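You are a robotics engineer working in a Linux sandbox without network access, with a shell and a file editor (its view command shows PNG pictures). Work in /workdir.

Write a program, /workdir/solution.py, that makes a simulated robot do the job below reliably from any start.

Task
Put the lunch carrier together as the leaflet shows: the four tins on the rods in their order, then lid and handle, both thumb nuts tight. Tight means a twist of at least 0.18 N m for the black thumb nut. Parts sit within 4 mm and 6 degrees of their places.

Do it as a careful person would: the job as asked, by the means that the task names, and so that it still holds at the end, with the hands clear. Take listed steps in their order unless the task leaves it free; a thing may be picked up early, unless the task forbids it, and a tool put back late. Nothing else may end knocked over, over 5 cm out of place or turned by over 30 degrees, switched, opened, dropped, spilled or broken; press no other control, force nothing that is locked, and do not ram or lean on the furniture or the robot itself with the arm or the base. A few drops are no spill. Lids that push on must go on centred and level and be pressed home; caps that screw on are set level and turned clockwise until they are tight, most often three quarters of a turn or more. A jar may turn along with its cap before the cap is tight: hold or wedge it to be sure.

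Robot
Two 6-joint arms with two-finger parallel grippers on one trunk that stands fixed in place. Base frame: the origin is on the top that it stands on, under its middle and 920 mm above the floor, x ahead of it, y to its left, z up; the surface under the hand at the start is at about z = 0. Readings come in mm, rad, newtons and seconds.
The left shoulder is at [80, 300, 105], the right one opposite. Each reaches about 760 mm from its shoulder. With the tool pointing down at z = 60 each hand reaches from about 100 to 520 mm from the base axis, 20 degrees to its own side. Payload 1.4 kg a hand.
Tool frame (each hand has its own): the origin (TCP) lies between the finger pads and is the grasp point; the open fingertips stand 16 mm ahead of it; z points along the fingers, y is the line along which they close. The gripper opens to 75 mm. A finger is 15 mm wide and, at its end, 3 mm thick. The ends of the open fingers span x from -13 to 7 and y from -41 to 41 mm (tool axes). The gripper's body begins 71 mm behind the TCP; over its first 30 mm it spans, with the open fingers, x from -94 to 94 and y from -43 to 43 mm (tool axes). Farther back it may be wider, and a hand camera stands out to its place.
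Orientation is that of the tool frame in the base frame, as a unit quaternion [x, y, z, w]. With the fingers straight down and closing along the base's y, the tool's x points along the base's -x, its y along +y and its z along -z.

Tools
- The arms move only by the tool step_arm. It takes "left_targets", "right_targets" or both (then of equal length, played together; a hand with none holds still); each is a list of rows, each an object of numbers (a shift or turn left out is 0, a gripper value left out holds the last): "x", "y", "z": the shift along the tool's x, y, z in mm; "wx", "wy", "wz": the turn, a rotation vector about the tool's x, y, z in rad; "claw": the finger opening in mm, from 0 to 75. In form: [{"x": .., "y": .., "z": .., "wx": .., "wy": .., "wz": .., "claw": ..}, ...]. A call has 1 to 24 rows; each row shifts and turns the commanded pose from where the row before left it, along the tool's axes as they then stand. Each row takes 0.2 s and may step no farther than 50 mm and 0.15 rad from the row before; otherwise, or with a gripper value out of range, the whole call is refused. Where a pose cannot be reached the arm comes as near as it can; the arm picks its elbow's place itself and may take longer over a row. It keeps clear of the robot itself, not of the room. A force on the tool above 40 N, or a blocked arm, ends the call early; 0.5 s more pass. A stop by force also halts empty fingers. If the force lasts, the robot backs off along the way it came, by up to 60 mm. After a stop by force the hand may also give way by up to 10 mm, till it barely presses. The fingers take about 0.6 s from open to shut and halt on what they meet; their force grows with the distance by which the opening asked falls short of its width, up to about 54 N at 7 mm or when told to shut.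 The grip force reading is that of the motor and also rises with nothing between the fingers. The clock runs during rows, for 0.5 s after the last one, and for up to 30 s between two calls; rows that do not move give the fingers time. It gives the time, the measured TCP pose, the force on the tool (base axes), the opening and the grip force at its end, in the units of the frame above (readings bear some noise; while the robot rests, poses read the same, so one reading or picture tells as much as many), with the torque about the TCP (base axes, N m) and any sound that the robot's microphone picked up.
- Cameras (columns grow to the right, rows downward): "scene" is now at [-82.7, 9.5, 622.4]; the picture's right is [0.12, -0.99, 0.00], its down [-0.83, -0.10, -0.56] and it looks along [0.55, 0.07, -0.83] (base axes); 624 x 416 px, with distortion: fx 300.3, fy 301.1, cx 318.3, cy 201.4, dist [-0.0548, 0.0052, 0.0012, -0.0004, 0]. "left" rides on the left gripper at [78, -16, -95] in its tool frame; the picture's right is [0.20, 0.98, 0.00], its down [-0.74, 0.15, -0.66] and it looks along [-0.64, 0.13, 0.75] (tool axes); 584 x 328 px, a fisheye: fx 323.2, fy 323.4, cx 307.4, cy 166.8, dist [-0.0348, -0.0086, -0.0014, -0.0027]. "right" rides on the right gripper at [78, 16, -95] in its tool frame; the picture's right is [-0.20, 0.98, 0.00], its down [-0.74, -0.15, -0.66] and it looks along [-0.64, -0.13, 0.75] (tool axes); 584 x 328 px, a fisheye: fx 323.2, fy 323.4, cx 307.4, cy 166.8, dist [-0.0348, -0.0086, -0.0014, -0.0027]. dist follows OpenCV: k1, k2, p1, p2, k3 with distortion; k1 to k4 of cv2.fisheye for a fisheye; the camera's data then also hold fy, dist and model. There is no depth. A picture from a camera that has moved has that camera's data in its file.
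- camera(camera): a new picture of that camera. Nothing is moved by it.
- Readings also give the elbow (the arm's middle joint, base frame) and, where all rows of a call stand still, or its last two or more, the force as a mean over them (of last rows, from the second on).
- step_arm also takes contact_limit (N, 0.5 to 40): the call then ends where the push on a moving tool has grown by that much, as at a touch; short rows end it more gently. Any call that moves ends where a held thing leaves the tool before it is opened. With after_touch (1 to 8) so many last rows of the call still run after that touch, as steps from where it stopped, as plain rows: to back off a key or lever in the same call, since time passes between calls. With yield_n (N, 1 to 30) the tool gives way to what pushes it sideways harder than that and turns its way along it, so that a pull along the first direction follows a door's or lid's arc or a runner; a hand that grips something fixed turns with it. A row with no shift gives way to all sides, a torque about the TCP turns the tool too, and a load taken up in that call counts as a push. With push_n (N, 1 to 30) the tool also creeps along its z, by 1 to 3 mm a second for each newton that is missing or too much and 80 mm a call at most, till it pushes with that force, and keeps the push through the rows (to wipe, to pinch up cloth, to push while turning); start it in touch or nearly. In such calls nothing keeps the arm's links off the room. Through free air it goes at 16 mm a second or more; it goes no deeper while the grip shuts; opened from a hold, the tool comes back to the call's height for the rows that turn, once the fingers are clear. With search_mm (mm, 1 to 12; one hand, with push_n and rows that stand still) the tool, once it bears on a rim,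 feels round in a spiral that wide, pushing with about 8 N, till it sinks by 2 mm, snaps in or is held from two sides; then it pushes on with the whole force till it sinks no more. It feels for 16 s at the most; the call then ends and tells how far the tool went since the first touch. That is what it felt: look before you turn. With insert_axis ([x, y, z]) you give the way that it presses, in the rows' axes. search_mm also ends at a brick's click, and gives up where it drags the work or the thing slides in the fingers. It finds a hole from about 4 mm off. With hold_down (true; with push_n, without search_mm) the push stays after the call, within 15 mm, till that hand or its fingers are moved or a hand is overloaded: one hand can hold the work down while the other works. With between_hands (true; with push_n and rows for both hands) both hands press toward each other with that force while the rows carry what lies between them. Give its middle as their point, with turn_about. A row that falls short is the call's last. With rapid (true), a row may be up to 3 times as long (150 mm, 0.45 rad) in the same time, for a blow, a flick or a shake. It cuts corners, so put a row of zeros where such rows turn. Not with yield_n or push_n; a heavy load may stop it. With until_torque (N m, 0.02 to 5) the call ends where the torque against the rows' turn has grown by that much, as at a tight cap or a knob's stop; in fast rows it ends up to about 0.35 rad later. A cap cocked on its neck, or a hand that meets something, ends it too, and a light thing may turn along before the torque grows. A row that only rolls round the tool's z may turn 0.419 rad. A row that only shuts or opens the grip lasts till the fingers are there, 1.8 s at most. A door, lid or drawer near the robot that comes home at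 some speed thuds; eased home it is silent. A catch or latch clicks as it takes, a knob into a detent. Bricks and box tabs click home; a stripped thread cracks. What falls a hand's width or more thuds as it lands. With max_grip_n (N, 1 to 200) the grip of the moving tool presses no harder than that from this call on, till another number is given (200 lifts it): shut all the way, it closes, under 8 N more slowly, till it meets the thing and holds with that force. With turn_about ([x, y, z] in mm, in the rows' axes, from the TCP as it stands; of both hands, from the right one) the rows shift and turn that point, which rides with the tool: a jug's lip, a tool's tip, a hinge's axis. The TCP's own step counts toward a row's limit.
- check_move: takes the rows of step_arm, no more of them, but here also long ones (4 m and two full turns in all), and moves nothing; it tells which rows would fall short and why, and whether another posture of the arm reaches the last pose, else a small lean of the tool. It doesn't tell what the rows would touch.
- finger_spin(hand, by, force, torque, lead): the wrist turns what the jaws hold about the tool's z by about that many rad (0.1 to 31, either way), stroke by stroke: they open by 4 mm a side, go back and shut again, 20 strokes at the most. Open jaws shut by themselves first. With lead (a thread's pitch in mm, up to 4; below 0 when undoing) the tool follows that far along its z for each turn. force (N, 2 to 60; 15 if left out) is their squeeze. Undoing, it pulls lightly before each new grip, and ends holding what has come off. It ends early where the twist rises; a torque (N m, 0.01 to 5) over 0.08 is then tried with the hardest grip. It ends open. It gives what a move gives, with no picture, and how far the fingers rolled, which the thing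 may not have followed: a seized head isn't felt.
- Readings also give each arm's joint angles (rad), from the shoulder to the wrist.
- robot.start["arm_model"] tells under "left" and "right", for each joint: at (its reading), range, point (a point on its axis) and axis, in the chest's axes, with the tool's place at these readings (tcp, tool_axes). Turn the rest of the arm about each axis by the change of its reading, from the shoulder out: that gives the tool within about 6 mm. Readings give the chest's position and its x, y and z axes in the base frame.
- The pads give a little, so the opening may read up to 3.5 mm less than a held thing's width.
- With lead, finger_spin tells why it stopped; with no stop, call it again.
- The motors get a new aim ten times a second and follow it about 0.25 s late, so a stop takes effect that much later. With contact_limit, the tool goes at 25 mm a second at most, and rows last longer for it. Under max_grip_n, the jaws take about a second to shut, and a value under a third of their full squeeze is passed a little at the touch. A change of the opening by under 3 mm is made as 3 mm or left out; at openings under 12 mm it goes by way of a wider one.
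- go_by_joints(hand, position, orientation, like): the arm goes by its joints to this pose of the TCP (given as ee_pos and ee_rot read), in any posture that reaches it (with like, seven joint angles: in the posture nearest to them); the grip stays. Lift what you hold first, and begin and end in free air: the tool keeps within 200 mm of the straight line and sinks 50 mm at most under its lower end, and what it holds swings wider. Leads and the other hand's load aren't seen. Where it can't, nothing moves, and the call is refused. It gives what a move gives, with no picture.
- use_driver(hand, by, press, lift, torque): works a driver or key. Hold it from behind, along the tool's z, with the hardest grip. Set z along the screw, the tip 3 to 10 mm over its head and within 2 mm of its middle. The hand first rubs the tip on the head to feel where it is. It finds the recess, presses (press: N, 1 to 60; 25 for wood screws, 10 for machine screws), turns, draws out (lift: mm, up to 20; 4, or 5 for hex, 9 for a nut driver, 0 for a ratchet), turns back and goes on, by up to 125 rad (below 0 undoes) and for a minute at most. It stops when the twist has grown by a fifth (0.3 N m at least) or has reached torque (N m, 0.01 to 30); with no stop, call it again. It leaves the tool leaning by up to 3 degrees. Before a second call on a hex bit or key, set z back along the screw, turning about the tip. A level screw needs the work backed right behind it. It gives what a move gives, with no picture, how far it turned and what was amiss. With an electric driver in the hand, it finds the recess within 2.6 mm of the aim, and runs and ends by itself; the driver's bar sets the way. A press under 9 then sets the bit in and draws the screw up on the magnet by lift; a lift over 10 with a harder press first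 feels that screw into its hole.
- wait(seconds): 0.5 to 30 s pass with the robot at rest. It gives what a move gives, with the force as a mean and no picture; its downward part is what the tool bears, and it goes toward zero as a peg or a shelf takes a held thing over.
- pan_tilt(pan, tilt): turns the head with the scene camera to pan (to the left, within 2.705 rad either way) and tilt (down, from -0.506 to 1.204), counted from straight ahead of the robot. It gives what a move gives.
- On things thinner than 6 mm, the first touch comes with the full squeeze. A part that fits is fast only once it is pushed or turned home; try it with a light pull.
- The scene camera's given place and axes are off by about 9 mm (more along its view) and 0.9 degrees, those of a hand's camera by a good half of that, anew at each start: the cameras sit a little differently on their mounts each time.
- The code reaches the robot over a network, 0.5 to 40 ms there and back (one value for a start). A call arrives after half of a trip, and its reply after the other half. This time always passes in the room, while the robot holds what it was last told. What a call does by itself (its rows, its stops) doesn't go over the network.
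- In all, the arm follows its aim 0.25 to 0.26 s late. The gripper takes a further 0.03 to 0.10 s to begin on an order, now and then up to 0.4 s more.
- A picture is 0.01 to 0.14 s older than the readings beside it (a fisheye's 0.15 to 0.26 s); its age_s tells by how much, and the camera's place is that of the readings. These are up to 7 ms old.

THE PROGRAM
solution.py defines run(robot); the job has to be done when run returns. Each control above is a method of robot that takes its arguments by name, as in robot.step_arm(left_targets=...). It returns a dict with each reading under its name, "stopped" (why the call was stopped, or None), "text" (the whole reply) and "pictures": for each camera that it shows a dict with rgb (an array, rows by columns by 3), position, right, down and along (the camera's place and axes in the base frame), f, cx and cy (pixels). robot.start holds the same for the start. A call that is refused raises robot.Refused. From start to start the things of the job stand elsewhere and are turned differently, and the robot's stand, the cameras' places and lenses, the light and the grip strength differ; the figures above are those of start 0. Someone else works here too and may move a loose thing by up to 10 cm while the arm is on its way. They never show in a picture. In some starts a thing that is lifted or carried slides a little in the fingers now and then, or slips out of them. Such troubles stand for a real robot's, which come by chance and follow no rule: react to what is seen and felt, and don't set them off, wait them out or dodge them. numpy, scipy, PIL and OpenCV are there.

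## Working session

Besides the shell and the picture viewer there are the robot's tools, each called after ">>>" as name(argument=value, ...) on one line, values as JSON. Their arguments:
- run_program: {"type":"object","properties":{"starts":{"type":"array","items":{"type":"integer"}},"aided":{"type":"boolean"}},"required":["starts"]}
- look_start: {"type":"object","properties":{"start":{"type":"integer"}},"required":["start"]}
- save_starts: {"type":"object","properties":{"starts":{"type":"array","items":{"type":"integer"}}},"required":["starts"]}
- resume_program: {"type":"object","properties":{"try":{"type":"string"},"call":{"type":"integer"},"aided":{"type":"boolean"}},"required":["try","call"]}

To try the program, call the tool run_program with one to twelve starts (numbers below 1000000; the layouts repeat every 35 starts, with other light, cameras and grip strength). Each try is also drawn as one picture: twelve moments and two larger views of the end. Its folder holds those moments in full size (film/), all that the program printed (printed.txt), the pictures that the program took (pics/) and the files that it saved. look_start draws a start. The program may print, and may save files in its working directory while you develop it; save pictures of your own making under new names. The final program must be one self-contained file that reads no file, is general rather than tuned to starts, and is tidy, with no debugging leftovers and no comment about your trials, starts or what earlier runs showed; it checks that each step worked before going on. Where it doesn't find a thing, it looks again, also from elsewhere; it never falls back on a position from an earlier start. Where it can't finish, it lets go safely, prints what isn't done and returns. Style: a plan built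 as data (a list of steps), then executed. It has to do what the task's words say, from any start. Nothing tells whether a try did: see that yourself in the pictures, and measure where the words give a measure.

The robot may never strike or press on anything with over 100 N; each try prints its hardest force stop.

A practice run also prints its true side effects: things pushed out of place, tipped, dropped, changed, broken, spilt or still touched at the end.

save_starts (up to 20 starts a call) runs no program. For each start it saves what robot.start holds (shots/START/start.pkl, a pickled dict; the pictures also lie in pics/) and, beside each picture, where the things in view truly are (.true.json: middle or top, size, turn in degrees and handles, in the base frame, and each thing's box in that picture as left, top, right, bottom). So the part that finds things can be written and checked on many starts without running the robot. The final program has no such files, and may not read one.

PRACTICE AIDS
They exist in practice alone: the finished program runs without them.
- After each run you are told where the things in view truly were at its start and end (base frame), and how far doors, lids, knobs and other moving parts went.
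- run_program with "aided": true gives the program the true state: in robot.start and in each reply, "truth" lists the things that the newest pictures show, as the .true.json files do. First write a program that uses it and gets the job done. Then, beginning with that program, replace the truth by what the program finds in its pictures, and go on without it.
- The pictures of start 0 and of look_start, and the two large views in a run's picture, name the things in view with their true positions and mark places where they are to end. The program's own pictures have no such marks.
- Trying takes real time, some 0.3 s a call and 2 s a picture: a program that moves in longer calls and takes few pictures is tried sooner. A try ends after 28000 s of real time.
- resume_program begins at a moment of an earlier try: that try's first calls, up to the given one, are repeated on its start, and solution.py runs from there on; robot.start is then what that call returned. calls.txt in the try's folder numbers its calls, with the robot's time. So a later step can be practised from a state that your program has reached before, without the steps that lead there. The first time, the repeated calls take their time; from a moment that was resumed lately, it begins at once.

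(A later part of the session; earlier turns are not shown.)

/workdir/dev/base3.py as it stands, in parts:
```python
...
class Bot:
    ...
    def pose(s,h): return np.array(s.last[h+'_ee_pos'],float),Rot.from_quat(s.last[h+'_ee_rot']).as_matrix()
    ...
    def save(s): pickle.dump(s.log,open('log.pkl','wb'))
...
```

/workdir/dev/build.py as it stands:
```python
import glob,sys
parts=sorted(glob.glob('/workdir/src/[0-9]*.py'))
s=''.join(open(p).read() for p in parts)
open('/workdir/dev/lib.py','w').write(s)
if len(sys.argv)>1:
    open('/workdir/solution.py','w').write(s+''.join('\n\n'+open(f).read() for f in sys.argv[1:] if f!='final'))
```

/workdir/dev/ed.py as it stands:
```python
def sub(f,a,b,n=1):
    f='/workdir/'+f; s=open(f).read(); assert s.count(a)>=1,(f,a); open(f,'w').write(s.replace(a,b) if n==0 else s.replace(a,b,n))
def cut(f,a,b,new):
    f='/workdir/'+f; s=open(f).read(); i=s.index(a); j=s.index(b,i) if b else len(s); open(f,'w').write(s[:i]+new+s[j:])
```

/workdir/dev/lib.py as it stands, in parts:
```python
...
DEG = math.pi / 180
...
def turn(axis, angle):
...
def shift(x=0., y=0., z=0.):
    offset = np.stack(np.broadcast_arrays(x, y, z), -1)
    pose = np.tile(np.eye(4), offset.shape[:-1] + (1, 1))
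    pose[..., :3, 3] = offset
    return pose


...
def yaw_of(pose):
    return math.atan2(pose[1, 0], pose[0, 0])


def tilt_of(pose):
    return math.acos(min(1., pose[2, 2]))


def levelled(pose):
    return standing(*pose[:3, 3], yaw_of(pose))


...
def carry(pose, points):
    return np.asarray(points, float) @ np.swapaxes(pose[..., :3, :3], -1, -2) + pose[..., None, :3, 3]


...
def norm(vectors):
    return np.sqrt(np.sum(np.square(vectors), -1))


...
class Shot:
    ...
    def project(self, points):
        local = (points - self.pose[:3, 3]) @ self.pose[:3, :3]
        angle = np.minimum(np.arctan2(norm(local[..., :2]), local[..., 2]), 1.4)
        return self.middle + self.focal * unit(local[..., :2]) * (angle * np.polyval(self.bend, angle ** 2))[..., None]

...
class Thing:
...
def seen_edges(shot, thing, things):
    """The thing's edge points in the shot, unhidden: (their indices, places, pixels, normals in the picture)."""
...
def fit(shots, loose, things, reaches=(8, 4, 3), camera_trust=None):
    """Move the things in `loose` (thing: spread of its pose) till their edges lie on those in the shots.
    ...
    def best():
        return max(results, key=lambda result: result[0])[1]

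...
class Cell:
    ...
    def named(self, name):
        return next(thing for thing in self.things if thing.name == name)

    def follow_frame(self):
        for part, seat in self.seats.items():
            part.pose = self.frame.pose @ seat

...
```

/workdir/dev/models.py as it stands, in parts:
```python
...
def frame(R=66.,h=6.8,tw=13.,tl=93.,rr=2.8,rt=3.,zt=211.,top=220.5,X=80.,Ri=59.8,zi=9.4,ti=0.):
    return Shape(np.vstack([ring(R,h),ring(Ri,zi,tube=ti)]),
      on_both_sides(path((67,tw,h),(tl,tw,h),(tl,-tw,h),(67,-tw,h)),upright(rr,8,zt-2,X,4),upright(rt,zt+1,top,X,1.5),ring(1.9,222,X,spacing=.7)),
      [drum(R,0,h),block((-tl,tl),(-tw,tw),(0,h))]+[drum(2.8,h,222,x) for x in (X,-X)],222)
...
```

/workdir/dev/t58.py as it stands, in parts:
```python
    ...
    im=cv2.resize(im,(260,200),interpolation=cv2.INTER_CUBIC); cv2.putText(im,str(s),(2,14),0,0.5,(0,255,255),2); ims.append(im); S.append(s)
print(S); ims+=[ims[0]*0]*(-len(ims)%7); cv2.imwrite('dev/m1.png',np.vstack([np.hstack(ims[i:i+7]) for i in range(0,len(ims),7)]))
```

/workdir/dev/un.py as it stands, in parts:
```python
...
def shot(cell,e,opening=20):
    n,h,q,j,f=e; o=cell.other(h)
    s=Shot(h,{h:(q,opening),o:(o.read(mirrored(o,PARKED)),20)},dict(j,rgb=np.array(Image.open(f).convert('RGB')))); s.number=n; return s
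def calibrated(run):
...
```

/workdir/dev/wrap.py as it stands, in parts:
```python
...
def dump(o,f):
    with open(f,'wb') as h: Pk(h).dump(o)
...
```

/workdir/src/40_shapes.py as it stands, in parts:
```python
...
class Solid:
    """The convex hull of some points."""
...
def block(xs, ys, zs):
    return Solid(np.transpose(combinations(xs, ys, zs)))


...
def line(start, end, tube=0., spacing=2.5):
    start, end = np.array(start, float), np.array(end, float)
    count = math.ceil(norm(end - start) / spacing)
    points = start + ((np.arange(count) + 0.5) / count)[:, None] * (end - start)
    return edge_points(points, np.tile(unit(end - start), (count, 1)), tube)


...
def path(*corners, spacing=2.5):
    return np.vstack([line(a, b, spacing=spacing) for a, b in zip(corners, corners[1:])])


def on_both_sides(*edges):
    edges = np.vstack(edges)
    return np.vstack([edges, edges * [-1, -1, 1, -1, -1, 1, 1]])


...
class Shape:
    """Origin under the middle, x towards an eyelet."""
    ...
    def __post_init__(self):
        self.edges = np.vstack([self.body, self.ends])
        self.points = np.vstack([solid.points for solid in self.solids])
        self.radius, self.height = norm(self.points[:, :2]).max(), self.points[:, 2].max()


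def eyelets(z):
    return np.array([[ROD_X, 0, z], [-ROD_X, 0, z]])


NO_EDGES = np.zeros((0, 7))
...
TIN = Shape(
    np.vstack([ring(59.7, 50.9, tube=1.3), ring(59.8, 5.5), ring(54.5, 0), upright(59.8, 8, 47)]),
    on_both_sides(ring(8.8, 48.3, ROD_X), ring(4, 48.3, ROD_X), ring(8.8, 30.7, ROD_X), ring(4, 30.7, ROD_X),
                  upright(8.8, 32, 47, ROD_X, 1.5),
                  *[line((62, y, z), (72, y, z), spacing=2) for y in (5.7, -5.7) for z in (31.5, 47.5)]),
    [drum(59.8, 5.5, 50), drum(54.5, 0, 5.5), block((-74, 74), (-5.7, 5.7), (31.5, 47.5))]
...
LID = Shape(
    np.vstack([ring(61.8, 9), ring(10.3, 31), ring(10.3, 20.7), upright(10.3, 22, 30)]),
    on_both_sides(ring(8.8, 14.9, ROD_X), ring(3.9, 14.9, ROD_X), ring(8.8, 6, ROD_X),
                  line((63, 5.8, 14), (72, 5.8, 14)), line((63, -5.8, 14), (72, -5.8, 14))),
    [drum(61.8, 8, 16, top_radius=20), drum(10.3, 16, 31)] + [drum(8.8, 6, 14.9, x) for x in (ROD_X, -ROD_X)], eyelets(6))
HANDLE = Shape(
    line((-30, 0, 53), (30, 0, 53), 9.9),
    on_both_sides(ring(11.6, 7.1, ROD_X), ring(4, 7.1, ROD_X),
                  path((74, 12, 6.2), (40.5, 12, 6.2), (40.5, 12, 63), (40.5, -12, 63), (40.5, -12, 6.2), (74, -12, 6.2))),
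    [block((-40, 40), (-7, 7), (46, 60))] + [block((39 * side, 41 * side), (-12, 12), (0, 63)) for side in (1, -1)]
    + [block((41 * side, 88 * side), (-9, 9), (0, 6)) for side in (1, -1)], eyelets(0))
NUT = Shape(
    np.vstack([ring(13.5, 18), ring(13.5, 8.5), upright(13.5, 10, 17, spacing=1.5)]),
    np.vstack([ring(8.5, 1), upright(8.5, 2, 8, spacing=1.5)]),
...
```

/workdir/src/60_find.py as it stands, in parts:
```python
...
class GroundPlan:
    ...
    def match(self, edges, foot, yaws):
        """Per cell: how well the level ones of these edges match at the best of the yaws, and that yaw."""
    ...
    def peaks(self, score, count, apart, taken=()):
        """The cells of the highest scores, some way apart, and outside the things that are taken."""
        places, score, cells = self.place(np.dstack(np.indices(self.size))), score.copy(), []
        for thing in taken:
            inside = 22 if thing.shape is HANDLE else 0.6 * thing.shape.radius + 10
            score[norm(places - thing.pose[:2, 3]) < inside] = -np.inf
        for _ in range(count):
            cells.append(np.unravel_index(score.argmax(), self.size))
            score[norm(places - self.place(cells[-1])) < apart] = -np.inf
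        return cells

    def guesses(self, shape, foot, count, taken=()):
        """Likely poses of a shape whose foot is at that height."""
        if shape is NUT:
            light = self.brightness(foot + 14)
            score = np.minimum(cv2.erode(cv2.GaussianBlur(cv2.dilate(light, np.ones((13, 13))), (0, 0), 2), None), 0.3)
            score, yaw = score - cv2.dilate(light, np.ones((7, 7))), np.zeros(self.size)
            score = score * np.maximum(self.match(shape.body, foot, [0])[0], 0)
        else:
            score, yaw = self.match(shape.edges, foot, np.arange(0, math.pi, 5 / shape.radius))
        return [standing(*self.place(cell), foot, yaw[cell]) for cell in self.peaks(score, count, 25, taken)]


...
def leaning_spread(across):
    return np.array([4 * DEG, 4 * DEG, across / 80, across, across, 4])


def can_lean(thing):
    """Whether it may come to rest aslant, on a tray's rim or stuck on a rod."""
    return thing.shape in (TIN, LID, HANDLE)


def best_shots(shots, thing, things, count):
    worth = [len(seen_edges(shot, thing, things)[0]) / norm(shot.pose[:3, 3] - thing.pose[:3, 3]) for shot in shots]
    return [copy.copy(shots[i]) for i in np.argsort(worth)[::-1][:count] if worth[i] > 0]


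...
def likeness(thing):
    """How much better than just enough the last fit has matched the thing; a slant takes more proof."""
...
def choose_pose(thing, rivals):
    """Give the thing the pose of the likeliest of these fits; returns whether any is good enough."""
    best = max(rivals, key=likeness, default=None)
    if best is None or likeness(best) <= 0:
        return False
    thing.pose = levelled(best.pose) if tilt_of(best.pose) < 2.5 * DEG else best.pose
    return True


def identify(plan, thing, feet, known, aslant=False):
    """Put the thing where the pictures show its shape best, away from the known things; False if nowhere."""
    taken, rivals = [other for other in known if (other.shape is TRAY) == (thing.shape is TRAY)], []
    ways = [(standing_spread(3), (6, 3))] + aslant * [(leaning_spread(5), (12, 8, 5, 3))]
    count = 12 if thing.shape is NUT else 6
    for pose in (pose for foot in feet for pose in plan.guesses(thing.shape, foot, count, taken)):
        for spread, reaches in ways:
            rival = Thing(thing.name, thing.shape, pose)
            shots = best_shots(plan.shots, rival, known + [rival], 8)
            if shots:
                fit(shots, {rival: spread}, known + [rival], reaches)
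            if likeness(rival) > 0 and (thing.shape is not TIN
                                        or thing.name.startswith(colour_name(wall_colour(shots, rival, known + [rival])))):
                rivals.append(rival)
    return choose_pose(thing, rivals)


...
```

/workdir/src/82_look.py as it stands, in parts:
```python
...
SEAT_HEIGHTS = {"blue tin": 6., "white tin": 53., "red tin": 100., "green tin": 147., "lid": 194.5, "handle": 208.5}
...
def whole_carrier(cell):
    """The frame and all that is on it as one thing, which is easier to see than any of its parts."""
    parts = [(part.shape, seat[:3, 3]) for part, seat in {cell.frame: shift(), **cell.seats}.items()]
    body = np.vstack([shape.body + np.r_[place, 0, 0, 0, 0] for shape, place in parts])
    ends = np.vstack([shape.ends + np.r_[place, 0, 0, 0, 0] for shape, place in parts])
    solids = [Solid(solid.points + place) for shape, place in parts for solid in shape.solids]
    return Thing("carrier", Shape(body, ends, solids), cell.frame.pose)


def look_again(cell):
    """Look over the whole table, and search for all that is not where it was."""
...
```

```bash
cd /workdir; cat src/80_cell.py src/70_room.py
```

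```text
# ---------------------------------------------------------------- moving

STICKING = np.array([.05, .12, .05, .6, .6, .62]) * DEG          # how far a moving joint trails its aim
TIN_SAG = np.array([0, .0016, .0018, .018, .019, .025]) * DEG    # how far a tin bends each joint, per mm of lever
QUICK, LADEN, GENTLE = 32., 16., 5.                              # mm a row
NARROW = 20.


class Hand(Arm):
    """An arm with its latest readings, what it was last told, and what it holds."""

    def __init__(self, name, reply):
        super().__init__(name)
        self.hear(reply)
        self.aim = self.wanted = self.now
        self.heading, self.claw = np.zeros(6), min(self.opening, 75.)
        self.held, self.grip, self.last_shot = None, None, None
        self.twists = []    # what it has read while turning its nut

    def hear(self, reply):
        self.now, self.opening = self.reading(reply), reply[self.name + "_opening"]
        self.force, self.torque = np.array(reply[self.name + "_force"]), np.array(reply[self.name + "_torque"])

    def holds(self, shape):
        return self.held is not None and self.held.shape is shape

    def pressed(self):
        """Whether something bears on the hand from below harder than the joints' friction can feign."""
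        return self.force[2] > 16

    def where(self):
        return self.tool(self.true(self.now))

    def meant(self):
        return self.tool(self.true(self.wanted))

    def miss(self, goal):
        """How far from where the goal has them the held thing's holes are, or else the fingertips."""
        marks = carry(inverse(self.grip), self.held.shape.holes) if self.held else [[0, 0, 10]]
        return carry(self.where(), marks) - carry(goal, marks)

    def told(self, read):
        """The pose of the tool as the robot reckons it."""
        return self.base @ inverse(self.shoulder()) @ self.tool(read)

    def lead(self, read):
        """How far the aim has to be ahead of the joints, for their friction and for the load."""
        lead = STICKING * self.heading
        if self.holds(TIN):
            lead = lead + TIN_SAG * self.jacobian(read, carry(self.tool(read) @ inverse(self.grip), [[0, 0, 22]])[0])[5]
        return lead

    def learn(self, share):
        """The robot's aim drifts from call to call: put this share of the present miss down to that."""
        self.aim = self.aim - share * (self.wanted - self.now)

    def reachable_part(self, angles):
        """The true angles that the arm was last sent to, and from there these, up to the first that is beyond a limit."""
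        angles = np.vstack([self.true(self.wanted), angles])
        room = self.room(angles)
        return angles[:np.argmin(np.r_[room >= min(0, room[0]) - 0.3 * DEG, False])]

    def rows_along(self, reads, pace):
        """Rows for step_arm along these read angles, with a soft start and end."""
        reads = np.vstack([self.wanted, reads])
        tools = self.tool(reads)
        turns = Rotation.from_matrix(tools[1:, :3, :3] @ tools[:-1, :3, :3].transpose(0, 2, 1)).magnitude()
        way = np.r_[0, np.cumsum(np.maximum(norm(np.diff(tools[:, :3, 3], axis=0)), 340 * turns) + 1e-9)]
        speeds = np.ones(math.ceil(way[-1] / pace + 0.9))
        speeds[[0, -1]] = 0.5
        rows = []
        for mark in way[-1] * np.cumsum(speeds) / speeds.sum():
            wanted = np.array([np.interp(mark, way, joint) for joint in reads.T])
            self.heading = np.where(np.abs(wanted - self.wanted) > 0.04 * DEG, np.sign(wanted - self.wanted), self.heading)
            aim = np.clip(wanted + self.lead(wanted), JOINT_LOW, JOINT_HIGH)
            size = step_between(self.told(self.aim), self.told(aim))
            poses = self.told(np.linspace(self.aim, aim, 2 + int(max(norm(size[:3]) / 0.14, norm(size[3:]) / 46))))
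            for step in inverse(poses[:-1]) @ poses[1:]:
                rows.append(dict(zip(("wx", "wy", "wz", "x", "y", "z"), step_between(np.eye(4), step).tolist())))
            self.aim, self.wanted = aim, wanted
        return rows


class Cell:
    """The robot, and what is known of the things before it."""

    def __init__(self, robot):
        self.robot, self.chance = robot, np.random.default_rng(0)
        self.hands = [Hand(name, robot.start) for name in ("left", "right")]
        self.things, self.frame = [UNSEEN], None
        self.seats = {}    # the parts that are on the rods: their poses in the frame's axes
        self.last_grip, self.failed_grips = None, []    # (hand, pose of the tool)

    def other(self, hand):
        return self.hands[hand is self.hands[0]]

    def named(self, name):
        return next(thing for thing in self.things if thing.name == name)

    def follow_frame(self):
        for part, seat in self.seats.items():
            part.pose = self.frame.pose @ seat

    def stand_frame(self, place, yaw):
        """The frame has been seen at this place and yaw; its two ends look alike."""
        before = yaw_of(self.frame.pose)
        self.frame.pose = standing(*place, before + wrapped(yaw - before, math.pi))
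        self.follow_frame()

    def call(self, rows, **options):
        """One call of step_arm, with rows for one hand or both: {hand: rows}."""
        reply = self.robot.step_arm(**{hand.name + "_targets": own for hand, own in rows.items()}, **options)
        for hand in self.hands:
            hand.hear(reply)
            if hand.held:
                hand.held.pose = hand.where() @ inverse(hand.grip)
        return reply

    def drive(self, ways, pace, still=1, **options):
        """Follow true angles, {hand: angles}, as far as the arms reach; returns why they stopped early, if they did."""
        parts = {hand: hand.reachable_part(angles) for hand, angles in ways.items()}
        rows = {hand: hand.rows_along(hand.read(angles), pace) for hand, angles in parts.items()}
        count = max(map(len, rows.values())) + still
        for hand, own in rows.items():
            own[0]["claw"] = float(hand.claw)
            own += [{"x": 0.}] * (count - len(own))
        for at in range(0, count, 24):
            reply = self.call({hand: own[at:at + 24] for hand, own in rows.items()}, **options)
            stopped = reply["stopped"] or ("out of reach" if "out of reach" in reply["text"] else None)
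            if stopped:
                for hand in ways:
                    hand.aim, hand.wanted, hand.heading = hand.now, hand.now, np.zeros(6)
                return stopped
        return "out of reach" if any(len(parts[hand]) <= len(ways[hand]) for hand in ways) else None

    def slide(self, hand, goal, pace, **options):
        """Move the tool straight to a pose."""
        start = hand.meant()
        step = step_between(start, goal)
        count = 2 + int(norm(step * [25, 25, 25, .1, .1, .1]))
        tools = np.array([nudged(start, share * step) for share in np.linspace(0, 1, count)])
        return self.drive({hand: hand.solve(tools)}, pace, **options)

    def wiggle(self, hand):
        """Move the held thing in small circles and turns, so that it slips past an edge that it has caught on."""
        phase, pose = np.linspace(0, 4 * math.pi, 33), hand.meant() @ inverse(hand.grip)
        swing = 2.7 * np.sin(phase / 4)
        poses = shift(swing * np.cos(phase), swing * np.sin(phase)) @ pose @ turn(Z, swing * np.sin(1.5 * phase) / 100)
        return self.drive({hand: hand.solve(poses @ hand.grip)}, 2.5, still=2)

    def ease_down(self, hand, goal, slack, pace=3.):
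        """Lower the held thing, with a wiggle if it stays higher than the slack allows."""
        stopped = self.slide(hand, goal, pace)
        return stopped if stopped or hand.miss(goal)[:, 2].max() < slack else self.wiggle(hand)

    def settle(self, hand, goal, within, rounds=10):
        """Come to rest at a pose in free air; returns whether that worked."""
        for _ in range(rounds):
            if self.slide(hand, goal, GENTLE) or hand.pressed():
                return False
            if norm(hand.miss(goal) * [1, 1, 0.5]).max() < within:
                return True
            hand.learn(0.7)
            behind = hand.wanted - hand.now
            hand.heading = np.where(np.abs(behind) > 0.15 * DEG, np.sign(behind), hand.heading)
        return False

    def set_claw(self, hands, opening, **options):
        for hand in hands:
            hand.claw = opening
        self.call({hand: [{"claw": float(opening)}, {"x": 0.}] for hand in hands}, **options)

    def room(self, hand):
        load = carry(inverse(hand.grip), hand.held.shape.points) if hand.held else np.zeros((0, 3))
        other = self.other(hand)
        return Room(hand, max(hand.claw, hand.opening), [thing for thing in self.things if thing is not hand.held], load,
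                    balls_of(other, other.true(other.now), other.opening), hand.holds(TIN))

    def travel(self, hand, goal):
        """Bring the arm to these true angles by a clear way."""
        way, margin = self.room(hand).route(hand.true(hand.wanted), goal, self.chance)
        stopped = self.drive({hand: way}, min(LADEN if hand.held else QUICK, 1.5 * margin), still=3)
        if stopped:
            raise Trouble("the %s arm stopped on its way: %s" % (hand.name, stopped))
        hand.learn(0.4)

    def snap(self, hand):
        picture = self.robot.camera(camera=hand.name)["pictures"][hand.name]
        hand.last_shot = Shot(hand, {each: (each.now, each.opening) for each in self.hands}, picture)
        return hand.last_shot


# ---------------------------------------------------------------- room to move

def row_of_balls(start, end, radius):
    count = 1 + math.ceil(norm(np.subtract(end, start)) / (1.3 * radius))
    return np.c_[np.linspace(start, end, count), np.full(count, radius)]


# Balls (x, y, z, radius) that fill a finger and the rest of the hand (tool axes), and the links (their own axes).
FINGER_BALLS = np.vstack([row_of_balls((back, y, z), (front, y, z), radius) for z, back, front, y, radius in (
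    (13.5, -5, 4, 1.5, 2.7), (7, -10, 4, 2, 3.2), (-1, -17, 3.5, 2.5, 3.8), (-10, -24, 3, 3.5, 4.8),
    (-20, -31, 2, 5.5, 6.8), (-31, -42, 0, 8, 9), (-45, -61, -3, 11, 12))])
HAND_BALLS = np.vstack([row_of_balls((-78, y, -70), (-8, y, -70), 20) for y in (-28, 0, 28)]
                       + [row_of_balls((-44, 0, -110), (-44, 0, -180), 34), row_of_balls((20, 0, -100), (55, 0, -100), 20),
                          row_of_balls((84, -15, -102), (84, 15, -102), 22)])
LINK_BALLS = {1: row_of_balls((0, 0, 0), (0, 0, UPPER_ARM), 55), 2: row_of_balls((40, 0, 50), FOREARM, 48),
              4: row_of_balls((-40, 0, 0), (-70, 0, 0), 38)}
FIXTURES = [Thing(name, Shape(NO_EDGES, NO_EDGES, solids), place) for name, solids, place in (
    ("trunk", [drum(60, 0, 130, 8),
               Solid(np.vstack([drum(32, 120, 130, 8).points, drum(40, 600, 700, -70).points]))], shift()),
    ("left base", [drum(62, 0, 150), block((-45, 45), (-105, 105), (0, 8))], shift(60, 300)),
    ("right base", [drum(62, 0, 150), block((-45, 45), (-105, 105), (0, 8))], shift(60, -300)),
    ("back of the table", [Solid([(x, y, z) for x, z in ((550, 0), (615, 280), (900, 280), (900, 0))
                                  for y in (-900, 250)]),
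                           block((635, 900), (250, 900), (0, 280))], shift()),
    ("ends of the table", [block((0, 900), (-900, -630), (0, 150)), block((0, 900), (860, 1100), (0, 280))], shift()))]
UNSEEN = Thing("things not seen yet", Shape(NO_EDGES, NO_EDGES, [block((170, 700), (-900, 900), (0, 240))]), shift())
PLENTY = 40.
RESTLESS = 83 * DEG    # bent farther sideways, the wrist has two axes nearly in line and doesn't come to rest
JOINT_REACH = np.array([450., 400, 300, 250, 180, 100])    # about how far the hand goes, mm per rad


def balls_of(arm, angles, opening):
    """Middles and radii of the balls that fill the arm, the hand's first."""
    fingers = FINGER_BALLS + [0, opening / 2, 0, 0]
    hand, links = np.vstack([fingers, fingers * [1, -1, 1, 1], HAND_BALLS]), arm.links(angles)
    middles = [carry(links[..., 5, :, :] @ shift(*WRIST_TO_TCP), hand[:, :3])]
    middles += [carry(links[..., link, :, :], balls[:, :3]) for link, balls in LINK_BALLS.items()]
    return np.concatenate(middles, -2), np.concatenate([hand[:, 3]] + [balls[:, 3] for balls in LINK_BALLS.values()])


def gaps_to(things, middles, radii):
    """For each set of balls its gap to each thing, up to PLENTY."""
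    gaps = np.full((len(middles), len(things)), PLENTY)
    for k, thing in enumerate(things):
        local = carry(inverse(thing.pose), middles)
        near = (local[..., 2] - radii < thing.shape.height + PLENTY) & (
            norm(local[..., :2]) - radii < thing.shape.radius + PLENTY)
        (sets, balls), local = np.nonzero(near), local[near]
        for solid in thing.shape.solids:
            np.minimum.at(gaps[:, k], sets, solid.distance(local, radii[balls] + PLENTY) - radii[balls])
    return gaps


def gap_between(middles, radii, others, other_radii):
    return (norm(middles[..., :, None, :] - others[..., None, :, :]) - radii[:, None] - other_radii).min((-1, -2))


@dataclass
class Room:
    """What one arm has to keep clear of, with this opening and this load (points in the tool's axes)."""
    arm: Arm
    opening: float
    things: list
    load: np.ndarray = field(default_factory=lambda: np.zeros((0, 3)))
    other_arm: tuple = None
    spills: bool = False

    def gaps(self, angles):
        middles, radii = balls_of(self.arm, angles, self.opening)
        hand = 2 * len(FINGER_BALLS) + len(HAND_BALLS)
        upper_arm = slice(hand, hand + len(LINK_BALLS[1]))
        coarse = slice(2 * len(FINGER_BALLS), hand)
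        gaps = [gap_between(middles[:, coarse], radii[coarse], middles[:, upper_arm], radii[upper_arm])]
        middles = np.concatenate([middles, carry(self.arm.tool(angles), self.load)], 1)
        radii = np.r_[radii, np.full(len(self.load), 3.)]
        if self.other_arm:
            gaps.append(gap_between(middles[:, ::2], radii[::2] + 12, *self.other_arm))
        outer = np.delete(middles, upper_arm, 1), np.delete(radii, upper_arm)
        gaps.append((outer[0][..., 2] - outer[1]).min(1))
        moving = np.delete(middles, [hand, hand + 1], 1), np.delete(radii, [hand, hand + 1])
        return np.minimum(np.c_[np.transpose(gaps), gaps_to(self.things, *moving), gaps_to(FIXTURES, *outer)], PLENTY)

    def cost(self, tools, least=2.):
        """For poses of the tool (..., steps, 4, 4): how cramped the worst step is; infinite if one won't do."""
        angles = self.arm.solve(tools)
        room = self.arm.room(angles).min(-1) / DEG
        cost, fine = np.full(room.shape, np.inf), (room > 2.5) & (np.abs(angles[..., 4]).max(-1) < RESTLESS)
        if fine.any():
            gaps = self.gaps(angles[fine].reshape(-1, 6)).reshape(fine.sum(), angles.shape[-2], -1).min(1)
            cramped = np.sum(np.maximum(25 - gaps, 0) ** 2, 1) + 4 * np.maximum(10 - room[fine], 0) ** 2
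            cost[fine] = np.where(gaps.min(1) > least, cramped, np.inf)
        return cost

    def between(self, start, goal):
        """Joint angles along the way; a load that can spill keeps its tilt."""
        count = 2 + int(np.abs(goal - start) @ JOINT_REACH / 10)
        angles = np.linspace(start, goal, count)
        if self.spills:
            tools = self.arm.tool(angles)
            ups = Rotation.from_matrix(tools[:, :3, :3]).inv().apply([0, 0, 1])
            wanted = unit(np.linspace(ups[0], ups[-1], count))
            tools[:, :3, :3] = tools[:, :3, :3] @ Rotation.from_rotvec(np.cross(wanted, ups)).as_matrix()
            angles = self.arm.solve(tools)
        return angles

    def route(self, start, goal, chance):
        """A clear way between two sets of joint angles, found by growing trees from both; and its margin."""
        ends = np.array([start, goal])
        end_places, end_gaps = self.arm.tool(ends)[:, :3, 3], self.gaps(ends)
        least_room = min(DEG, self.arm.room(ends).min() - 0.2 * DEG)

        def clear_part(first, second):
            way = self.between(first, second)
            reached = np.argmin(np.r_[self.arm.room(way) >= least_room, False])
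            for at in range(0, reached, 24):
                piece = way[at:min(at + 24, reached)]
                travelled = norm(self.arm.tool(piece)[:, None, :3, 3] - end_places)
                fine = (self.gaps(piece) >= np.minimum(margin, (end_gaps - 2 + 0.15 * travelled[..., None]).min(1))).all(1)
                if not fine.all():
                    return way[:int(0.8 * (at + fine.argmin()))], False
            return (way, True) if reached == len(way) else (way[:int(0.8 * reached)], False)

        def shortened(way):
            for share in chance.uniform(-0.2, 1.2, (25, 2)):
                first, last = np.sort(np.clip(share, 0, 1) * (len(way) - 1)).astype(int)
                short, whole = clear_part(way[first], way[last])
                if whole and len(short) < last - first:
                    way = np.vstack([way[:first], short, way[last + 1:]])
            return way

        for margin, count in ((24, 150), (17, 300), (11, 500), (6, 500)):
            way, whole = clear_part(start, goal)
            if whole:
                return way, margin
            trees = [start[None]], [goal[None]]
            for k, target in enumerate(self.stops(start, goal, count, chance)):
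                halves = {}
                for end in (k % 2, 1 - k % 2):
                    branch = min(trees[end], key=lambda grown: norm((grown[-1] - target) * JOINT_REACH))
                    way, whole = clear_part(branch[-1], target)
                    if whole or len(way) > 4:
                        branch = np.vstack([branch, way])
                        trees[end].append(branch)
                    halves[end], target = branch, branch[-1]
                if whole:
                    return shortened(np.vstack([halves[0], halves[1][::-1]])), margin
        raise NoWay("no clear way for the %s arm" % self.arm.name)

    def stops(self, start, goal, count, chance):
        """Joint angles drawn at random, mostly higher and nearer to the shoulder than the straight way."""
        share, boldness = np.clip(chance.uniform(-0.4, 1.4, (12 * count, 1)), 0, 1), chance.random((12 * count, 1))
        angles = start + share * (goal - start) + boldness * chance.normal([0, -.5, 0, 0, 0, 0], 0.5, (len(share), 6))
        if self.spills:
            tools = turn(Z, chance.normal(0, boldness[:, 0])) @ self.arm.tool(np.where(share < 0.5, start, goal))
            tools[:, :3, 3] = self.arm.tool(angles)[:, :3, 3]
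            angles = self.arm.solve(tools)
        angles = angles[self.arm.room(angles) > 2 * DEG]
        return angles[self.arm.tool(angles)[:, 2, 3] > 60][:count]
```

```bash
cd /workdir; export OMP_NUM_THREADS=1; cat > dev/t73.py <<'E'
from un import *
cell,E=calibrated('032_start401')
for t in cell.things: print(t.name,np.round(t.pose[:3,3]),round(yaw_of(t.pose)/DEG))
S=[shot(cell,e) for e in E if 496<=e[0]<=557]
P=np.array([[462,-65,21.]]); out=[]
for s in S:
    p=s.project(P)[0]
    if 30<p[0]<554 and 20<p[1]<300: out.append((norm(s.pose[:3,3]-P[0]),s,p))
out.sort(key=lambda x:x[0]); ims=[]
for d,s,p in out[:12]:
    im=np.pad(s.rgb,((80,80),(80,80),(0,0)))[int(p[1]):int(p[1])+160,int(p[0]):int(p[0])+160]
    im=cv2.resize(im,None,fx=2,fy=2,interpolation=cv2.INTER_CUBIC); cv2.putText(im,'%d %d'%(s.number,d),(4,14),0,.5,(255,255,0)); ims.append(im)
while len(ims)%4: ims.append(ims[0]*0)
Image.fromarray(np.vstack([np.hstack(ims[i:i+4]) for i in range(0,len(ims),4)])).save('dev/m1.png')
E
time python3 dev/t73.py
```

```text
blue tin [497. 512.   4.] 108
white tin [ 251. -280.    4.] 79
red tin [289. 450.   5.] 104
green tin [430. 356.   5.] 106
lid [ 429. -307.    4.] 84
frame [400.  74.   1.] 97
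handle [ 438. -141.    4.] 171
first nut [ 302. -107.    4.] 0
second nut [ 244. -157.    4.] 0
tray [ 358. -235.   -1.] 81
tray [411. 418.  -1.] 107
real	0m45.992s
user	0m46.222s
sys	0m1.381s
```

View /workdir/dev/m1.png

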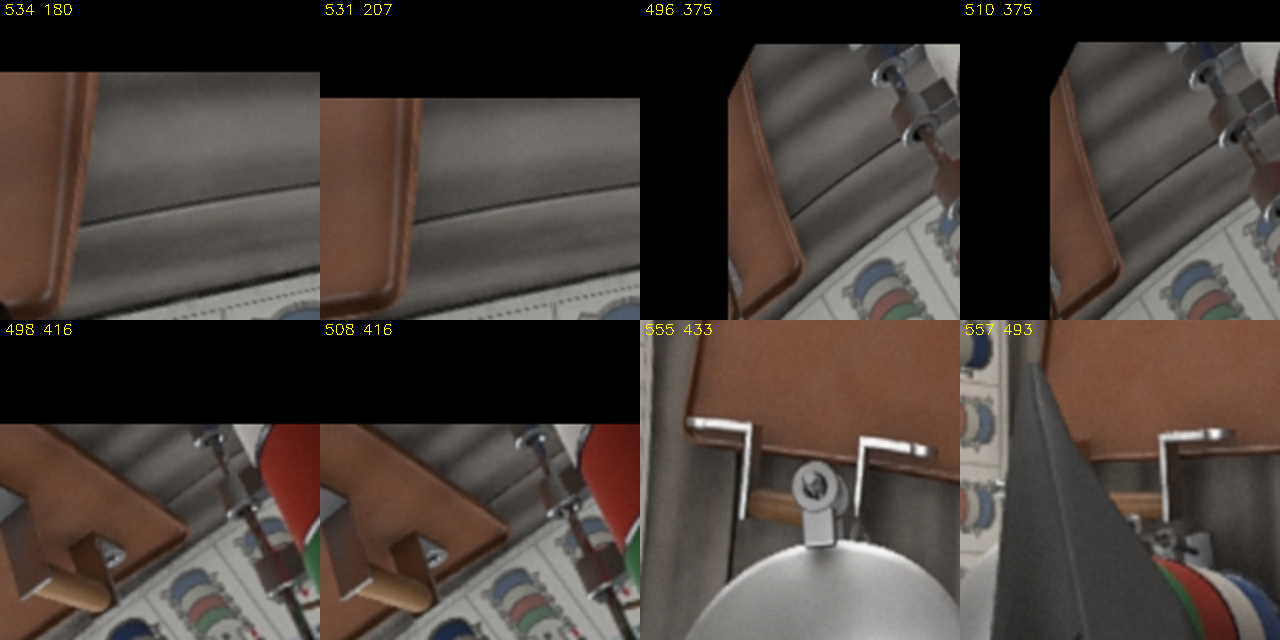

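```bash
cd /workdir; export OMP_NUM_THREADS=1; sed -i 's/496<=e\[0\]<=557/555<=e[0]<=615/; s/^for t in cell.things.*/print(groups([e for e in E if 520<e[0]<690]))/' dev/t73.py; python3 dev/t73.py
```

```text
525l* 527l* 531r* 534r* 549l 551l 553l 555l 557l 559l 561l 565l 567l 570l 572l 574l 576l 578l 581r 583r 585r 587r 589r 591r 593r 597r 599r 602r 604r 606r 608r 610r 614l 616l 618l 620l 622l 624l 626l* 629l 631l 634l 636l 638l* 640l 642l 645r 647r 650r* 652r 654r 656r 658r 661r 663r* 666r 668r 670r* 672r 674r 678l 680l 682l 684l 686l 688l
```

View /workdir/dev/m1.png

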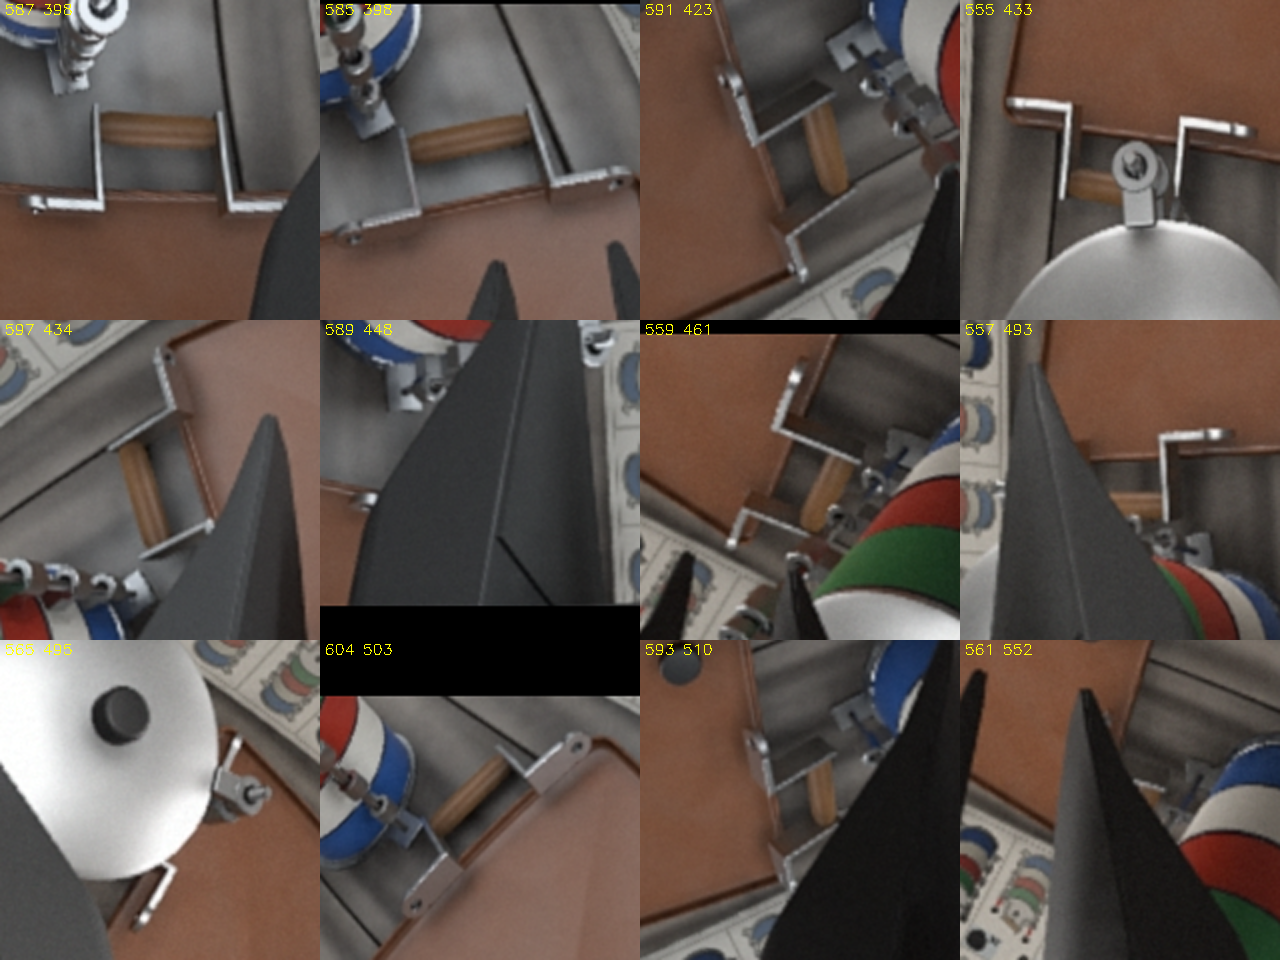

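```bash
cd /workdir; export OMP_NUM_THREADS=1; PYTHONPATH=dev python3 - <<'E'
from ed import *
f='src/40_shapes.py'
sub(f,'''        self.radius, self.height = norm(self.points[:, :2]).max(), self.points[:, 2].max()
''','''        self.radius, self.height = norm(self.points[:, :2]).max(), self.points[:, 2].max()

    def moved(self, pose):
        body, ends = (np.c_[carry(pose, edges[:, :3]), edges[:, 3:6] @ pose[:3, :3].T, edges[:, 6]]
                      for edges in (self.body, self.ends))
        return Shape(body, ends, [Solid(carry(pose, solid.points)) for solid in self.solids])
''',1)
sub(f,'''NUT = Shape(
''','''ON_ITS_SIDE = shift(y=31.5, z=12) @ turn(X, math.pi / 2)
FALLEN_HANDLE = HANDLE.moved(ON_ITS_SIDE)
HANDLES = HANDLE, FALLEN_HANDLE
NUT = Shape(
''',1)
f='src/82_look.py'
sub(f,'''    parts = [(part.shape, seat[:3, 3]) for part, seat in {cell.frame: shift(), **cell.seats}.items()]
    body = np.vstack([shape.body + np.r_[place, 0, 0, 0, 0] for shape, place in parts])
    ends = np.vstack([shape.ends + np.r_[place, 0, 0, 0, 0] for shape, place in parts])
    solids = [Solid(solid.points + place) for shape, place in parts for solid in shape.solids]
    return Thing("carrier", Shape(body, ends, solids), cell.frame.pose)
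''','''    parts = [part.shape.moved(shift(*seat[:3, 3])) for part, seat in {cell.frame: shift(), **cell.seats}.items()]
    body, ends = np.vstack([part.body for part in parts]), np.vstack([part.ends for part in parts])
    return Thing("carrier", Shape(body, ends, [solid for part in parts for solid in part.solids]), cell.frame.pose)
''',1)
f='src/60_find.py'
sub(f,"inside = 22 if thing.shape is HANDLE else","inside = 22 if thing.shape in HANDLES else",1)
sub(f,'''            score, yaw = self.match(shape.edges, foot, np.arange(0, math.pi, 5 / shape.radius))
''','''            period = 2 * math.pi if shape is FALLEN_HANDLE else math.pi
            score, yaw = self.match(shape.edges, foot, np.arange(0, period, 5 / shape.radius))
''',1)
sub(f,"return thing.shape in (TIN, LID, HANDLE)","return thing.shape in (TIN, LID, *HANDLES)",1)
sub(f,'''    thing.pose = levelled(best.pose) if tilt_of(best.pose) < 2.5 * DEG else best.pose
''','''    thing.shape, thing.pose = best.shape, levelled(best.pose) if tilt_of(best.pose) < 2.5 * DEG else best.pose
''',1)
sub(f,'''    for pose in (pose for foot in feet for pose in plan.guesses(thing.shape, foot, count, taken)):
        for spread, reaches in ways:
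            rival = Thing(thing.name, thing.shape, pose)
''','''    shapes = HANDLES if aslant and thing.shape in HANDLES else [thing.shape]
    guesses = [(shape, pose) for shape in shapes for foot in feet for pose in plan.guesses(shape, foot, count, taken)]
    for shape, pose in guesses:
        for spread, reaches in ways:
            rival = Thing(thing.name, shape, pose)
''',1)
E
python3 dev/build.py
cat > dev/t74.py <<'E'
from un import *
import time
cell,E=calibrated('032_start401')
for n in list(SEAT_HEIGHTS)[:5]: cell.seats[cell.named(n)]=shift(z=SEAT_HEIGHTS[n])
cell.follow_frame()
a,b=map(int,sys.argv[1:3])
S=[shot(cell,e) for e in E if a<=e[0]<=b]
lib.survey_shots=lambda c,s:S
oc=lib.choose_pose
def cp(thing,rivals):
    if thing.name=='handle':
        for r in sorted(rivals,key=likeness)[::-1][:6]: print('  ',r.shape is FALLEN_HANDLE,np.round(r.pose[:3,3]),round(yaw_of(r.pose)/DEG),'tilt',round(tilt_of(r.pose)/DEG,1),np.round(r.support,2),round(likeness(r),2))
    return oc(thing,rivals)
lib.choose_pose=cp
t=time.time(); look_again(cell); print('cpu',time.time()-t)
h=cell.named('handle'); print(h.shape is FALLEN_HANDLE,h.pose.round(2)); dump(([x.flaws for x in cell.hands],cell.things),'/tmp/st401.pkl')
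V=best_shots(S,h,cell.things,8); fit(V,{h:leaning_spread(3)},cell.things,(4,3,2)); ims=[]
for s in V[:6]:
    p=s.project(h.pose[:3,3][None])[0]; o=np.array([int(p[0])-60,int(p[1])-60])
    im=np.pad(s.rgb,((60,60),(60,60),(0,0)))[int(p[1]):int(p[1])+120,int(p[0]):int(p[0])+120]
    im=cv2.resize(im,None,fx=4,fy=4,interpolation=cv2.INTER_CUBIC)
    for q in seen_edges(s,h,cell.things)[2]: cv2.circle(im,tuple(((q-o+.5)*4-.5).round().astype(int)),1,(0,255,0),-1)
    ims.append(im)
Image.fromarray(np.vstack([np.hstack(ims[i:i+3]) for i in range(0,len(ims),3)])).save('dev/m1.png')
E
python3 dev/t74.py 614 674;python3 dev/t74.py 549 610
```

```text
   False [ 449. -107.   23.] 177 tilt 6.0 [0.11 0.21] -1.0
   False [447. -95.  14.] 175 tilt 0.0 [0.19 0.17] -1.0
   True [456. -71.  10.] 171 tilt 17.4 [0.67 0.63] 0.25
   True [462. -68.   0.] 171 tilt 0.0 [0.72 0.39] 0.21
   True [461. -67.   4.] 171 tilt 0.0 [0.61 0.46] 0.17
   True [460. -69.   8.] 169 tilt 11.9 [0.56 0.54] 0.05
   True [460. -69.   8.] 169 tilt 11.9 [0.56 0.54] 0.05
   True [459. -68.  10.] 174 tilt 0.0 [0.47 0.44] 0.01
cpu 37.321362257003784
True [[ -0.99  -0.15   0.05 456.33]
 [  0.16  -0.94   0.3  -70.95]
 [  0.     0.3    0.95   9.66]
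 [  0.     0.     0.     1.  ]]
   False [442. -93.   9.] 170 tilt 5.9 [0.25 0.19] -1.0
   False [448. -89.   7.] 174 tilt 0.0 [0.26 0.2 ] -1.0
   True [462. -67.   0.] 171 tilt 0.0 [0.58 0.49] 0.17
   True [461. -67.   4.] 171 tilt 0.0 [0.55 0.47] 0.13
   True [459. -67.  10.] 171 tilt 0.0 [0.54 0.45] 0.09
   True [460. -69.   8.] 169 tilt 11.8 [0.49 0.6 ] 0.03
   True [460. -69.   8.] 169 tilt 11.8 [0.48 0.6 ] 0.03
   True [460. -69.   7.] 169 tilt 11.8 [0.48 0.59] 0.02
cpu 37.390758752822876
True [[ -0.99  -0.15   0.   462.06]
 [  0.15  -0.99   0.   -66.99]
 [  0.     0.     1.     0.36]
 [  0.     0.     0.     1.  ]]
```

View /workdir/dev/m1.png

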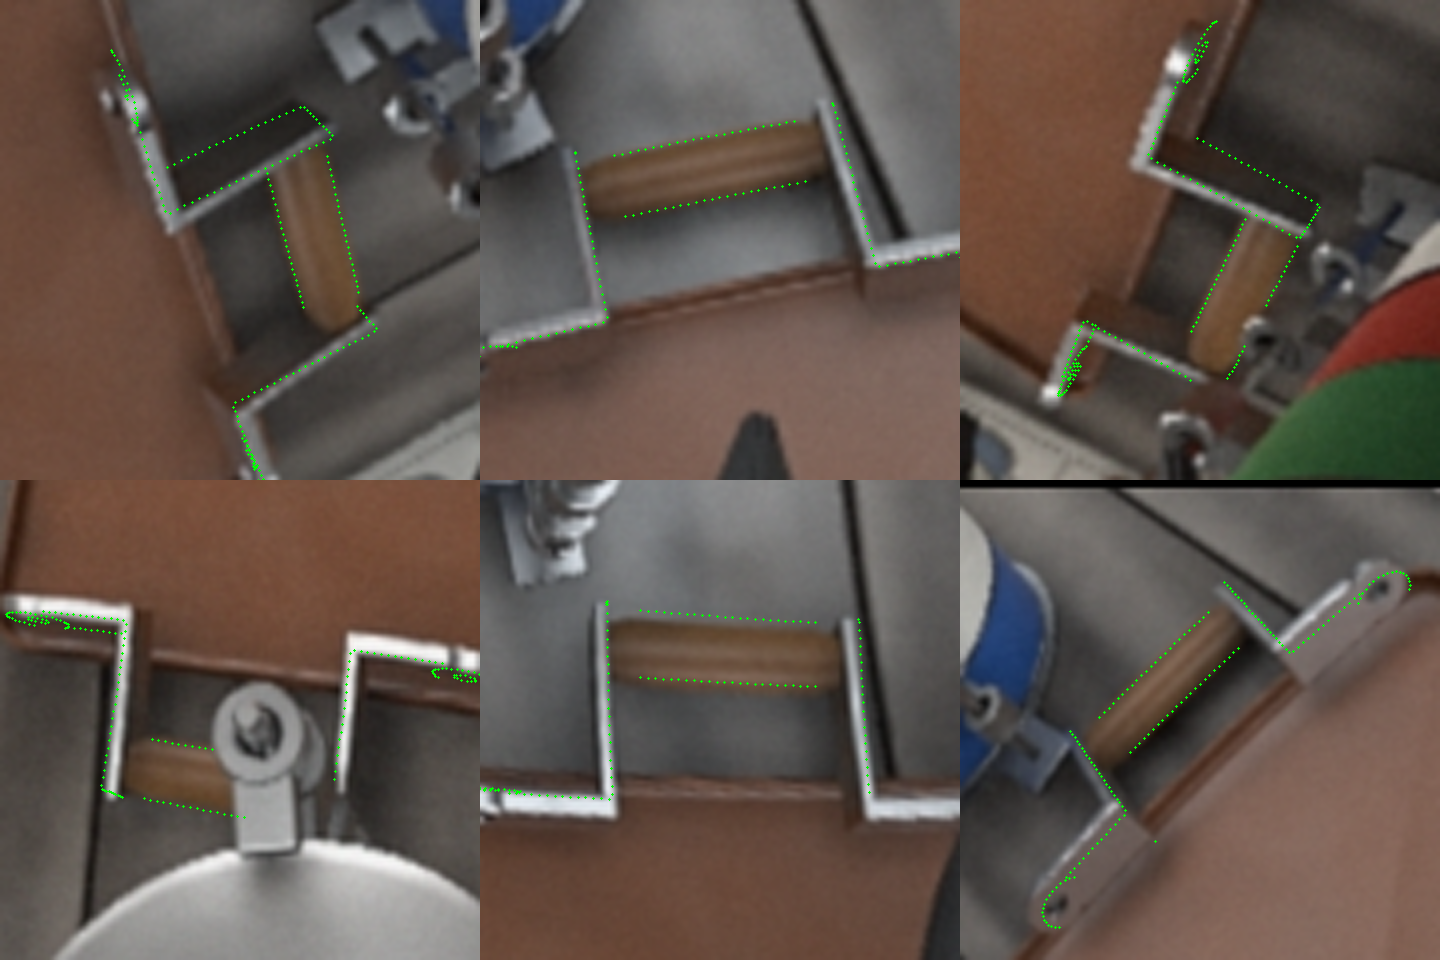

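```bash
cd /workdir; export OMP_NUM_THREADS=1; PYTHONPATH=dev python3 - <<'E'
from ed import *
f='src/40_shapes.py'
sub(f,'''FALLEN_HANDLE = HANDLE.moved(ON_ITS_SIDE)
''','''FALLEN_HANDLE = Shape(
    HANDLE.body,
    on_both_sides(*[path((84, y, 6), (40.5, y, 6), (40.5, y, 63), (36.5, y, 63), (36.5, y, 0), (84, y, 0))
                    for y in (12, -12)],
                  *[line((x, -12, z), (x, 12, z)) for x, z in ((40.5, 63), (36.5, 63), (36.5, 0), (91.5, 0), (91.5, 6))]),
    HANDLE.solids[:1] + [block(np.multiply(side, xs), (-12, 12), (0, top)) for side in (1, -1)
                         for xs, top in (((36.5, 40.5), 63), ((40.5, 90), 6))]).moved(ON_ITS_SIDE)
''',1)
E
python3 dev/build.py; (python3 dev/t74.py 614 674 > /tmp/a.txt; python3 dev/t74.py 678 740 >> /tmp/a.txt) ; python3 dev/t74.py 549 610; cat /tmp/a.txt
```

```text
   False [442. -93.   9.] 170 tilt 5.9 [0.25 0.19] -1.0
   False [448. -89.   7.] 174 tilt 0.0 [0.26 0.2 ] -1.0
   True [458. -71.  13.] 171 tilt 18.0 [0.58 0.58] 0.11
   True [458. -71.  13.] 171 tilt 17.9 [0.58 0.58] 0.11
   True [458. -71.  14.] 171 tilt 18.0 [0.58 0.58] 0.11
   True [461. -67.   4.] 171 tilt 0.0 [0.53 0.39] 0.02
   True [462. -68.   0.] 171 tilt 0.0 [0.51 0.41] 0.01
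cpu 41.59207272529602
True [[ -0.99  -0.15   0.01 458.21]
 [  0.15  -0.94   0.31 -70.99]
 [ -0.04   0.31   0.95  13.29]
 [  0.     0.     0.     1.  ]]
   False [ 449. -107.   23.] 177 tilt 6.0 [0.11 0.21] -1.0
   False [447. -95.  14.] 175 tilt 0.0 [0.19 0.17] -1.0
   True [458. -71.  11.] 171 tilt 17.7 [0.69 0.6 ] 0.24
   True [458. -71.  12.] 171 tilt 17.7 [0.69 0.6 ] 0.24
   True [458. -71.  11.] 171 tilt 17.5 [0.67 0.59] 0.22
   True [462. -69.   0.] 171 tilt 0.0 [0.62 0.38] 0.09
   True [461. -67.   4.] 171 tilt 0.0 [0.57 0.4 ] 0.06
cpu 40.914748668670654
True [[ -0.99  -0.15   0.01 458.22]
 [  0.15  -0.94   0.3  -70.57]
 [ -0.04   0.3    0.95  11.24]
 [  0.     0.     0.     1.  ]]
   False [459. -96.  11.] 172 tilt 9.5 [0.2  0.23] -1.0
   False [ 440. -140.    4.] 172 tilt 0.0 [0.07 0.03] -1.0
   True [458. -71.  13.] 171 tilt 17.5 [0.68 0.58] 0.21
   True [458. -71.  13.] 171 tilt 17.5 [0.67 0.58] 0.2
   True [458. -71.  13.] 171 tilt 17.3 [0.67 0.57] 0.18
   True [462. -67.   4.] 171 tilt 0.0 [0.55 0.35] 0.0
cpu 40.82601308822632
True [[ -0.99  -0.15   0.02 458.14]
 [  0.15  -0.94   0.3  -70.79]
 [ -0.03   0.3    0.95  12.78]
 [  0.     0.     0.     1.  ]]
```

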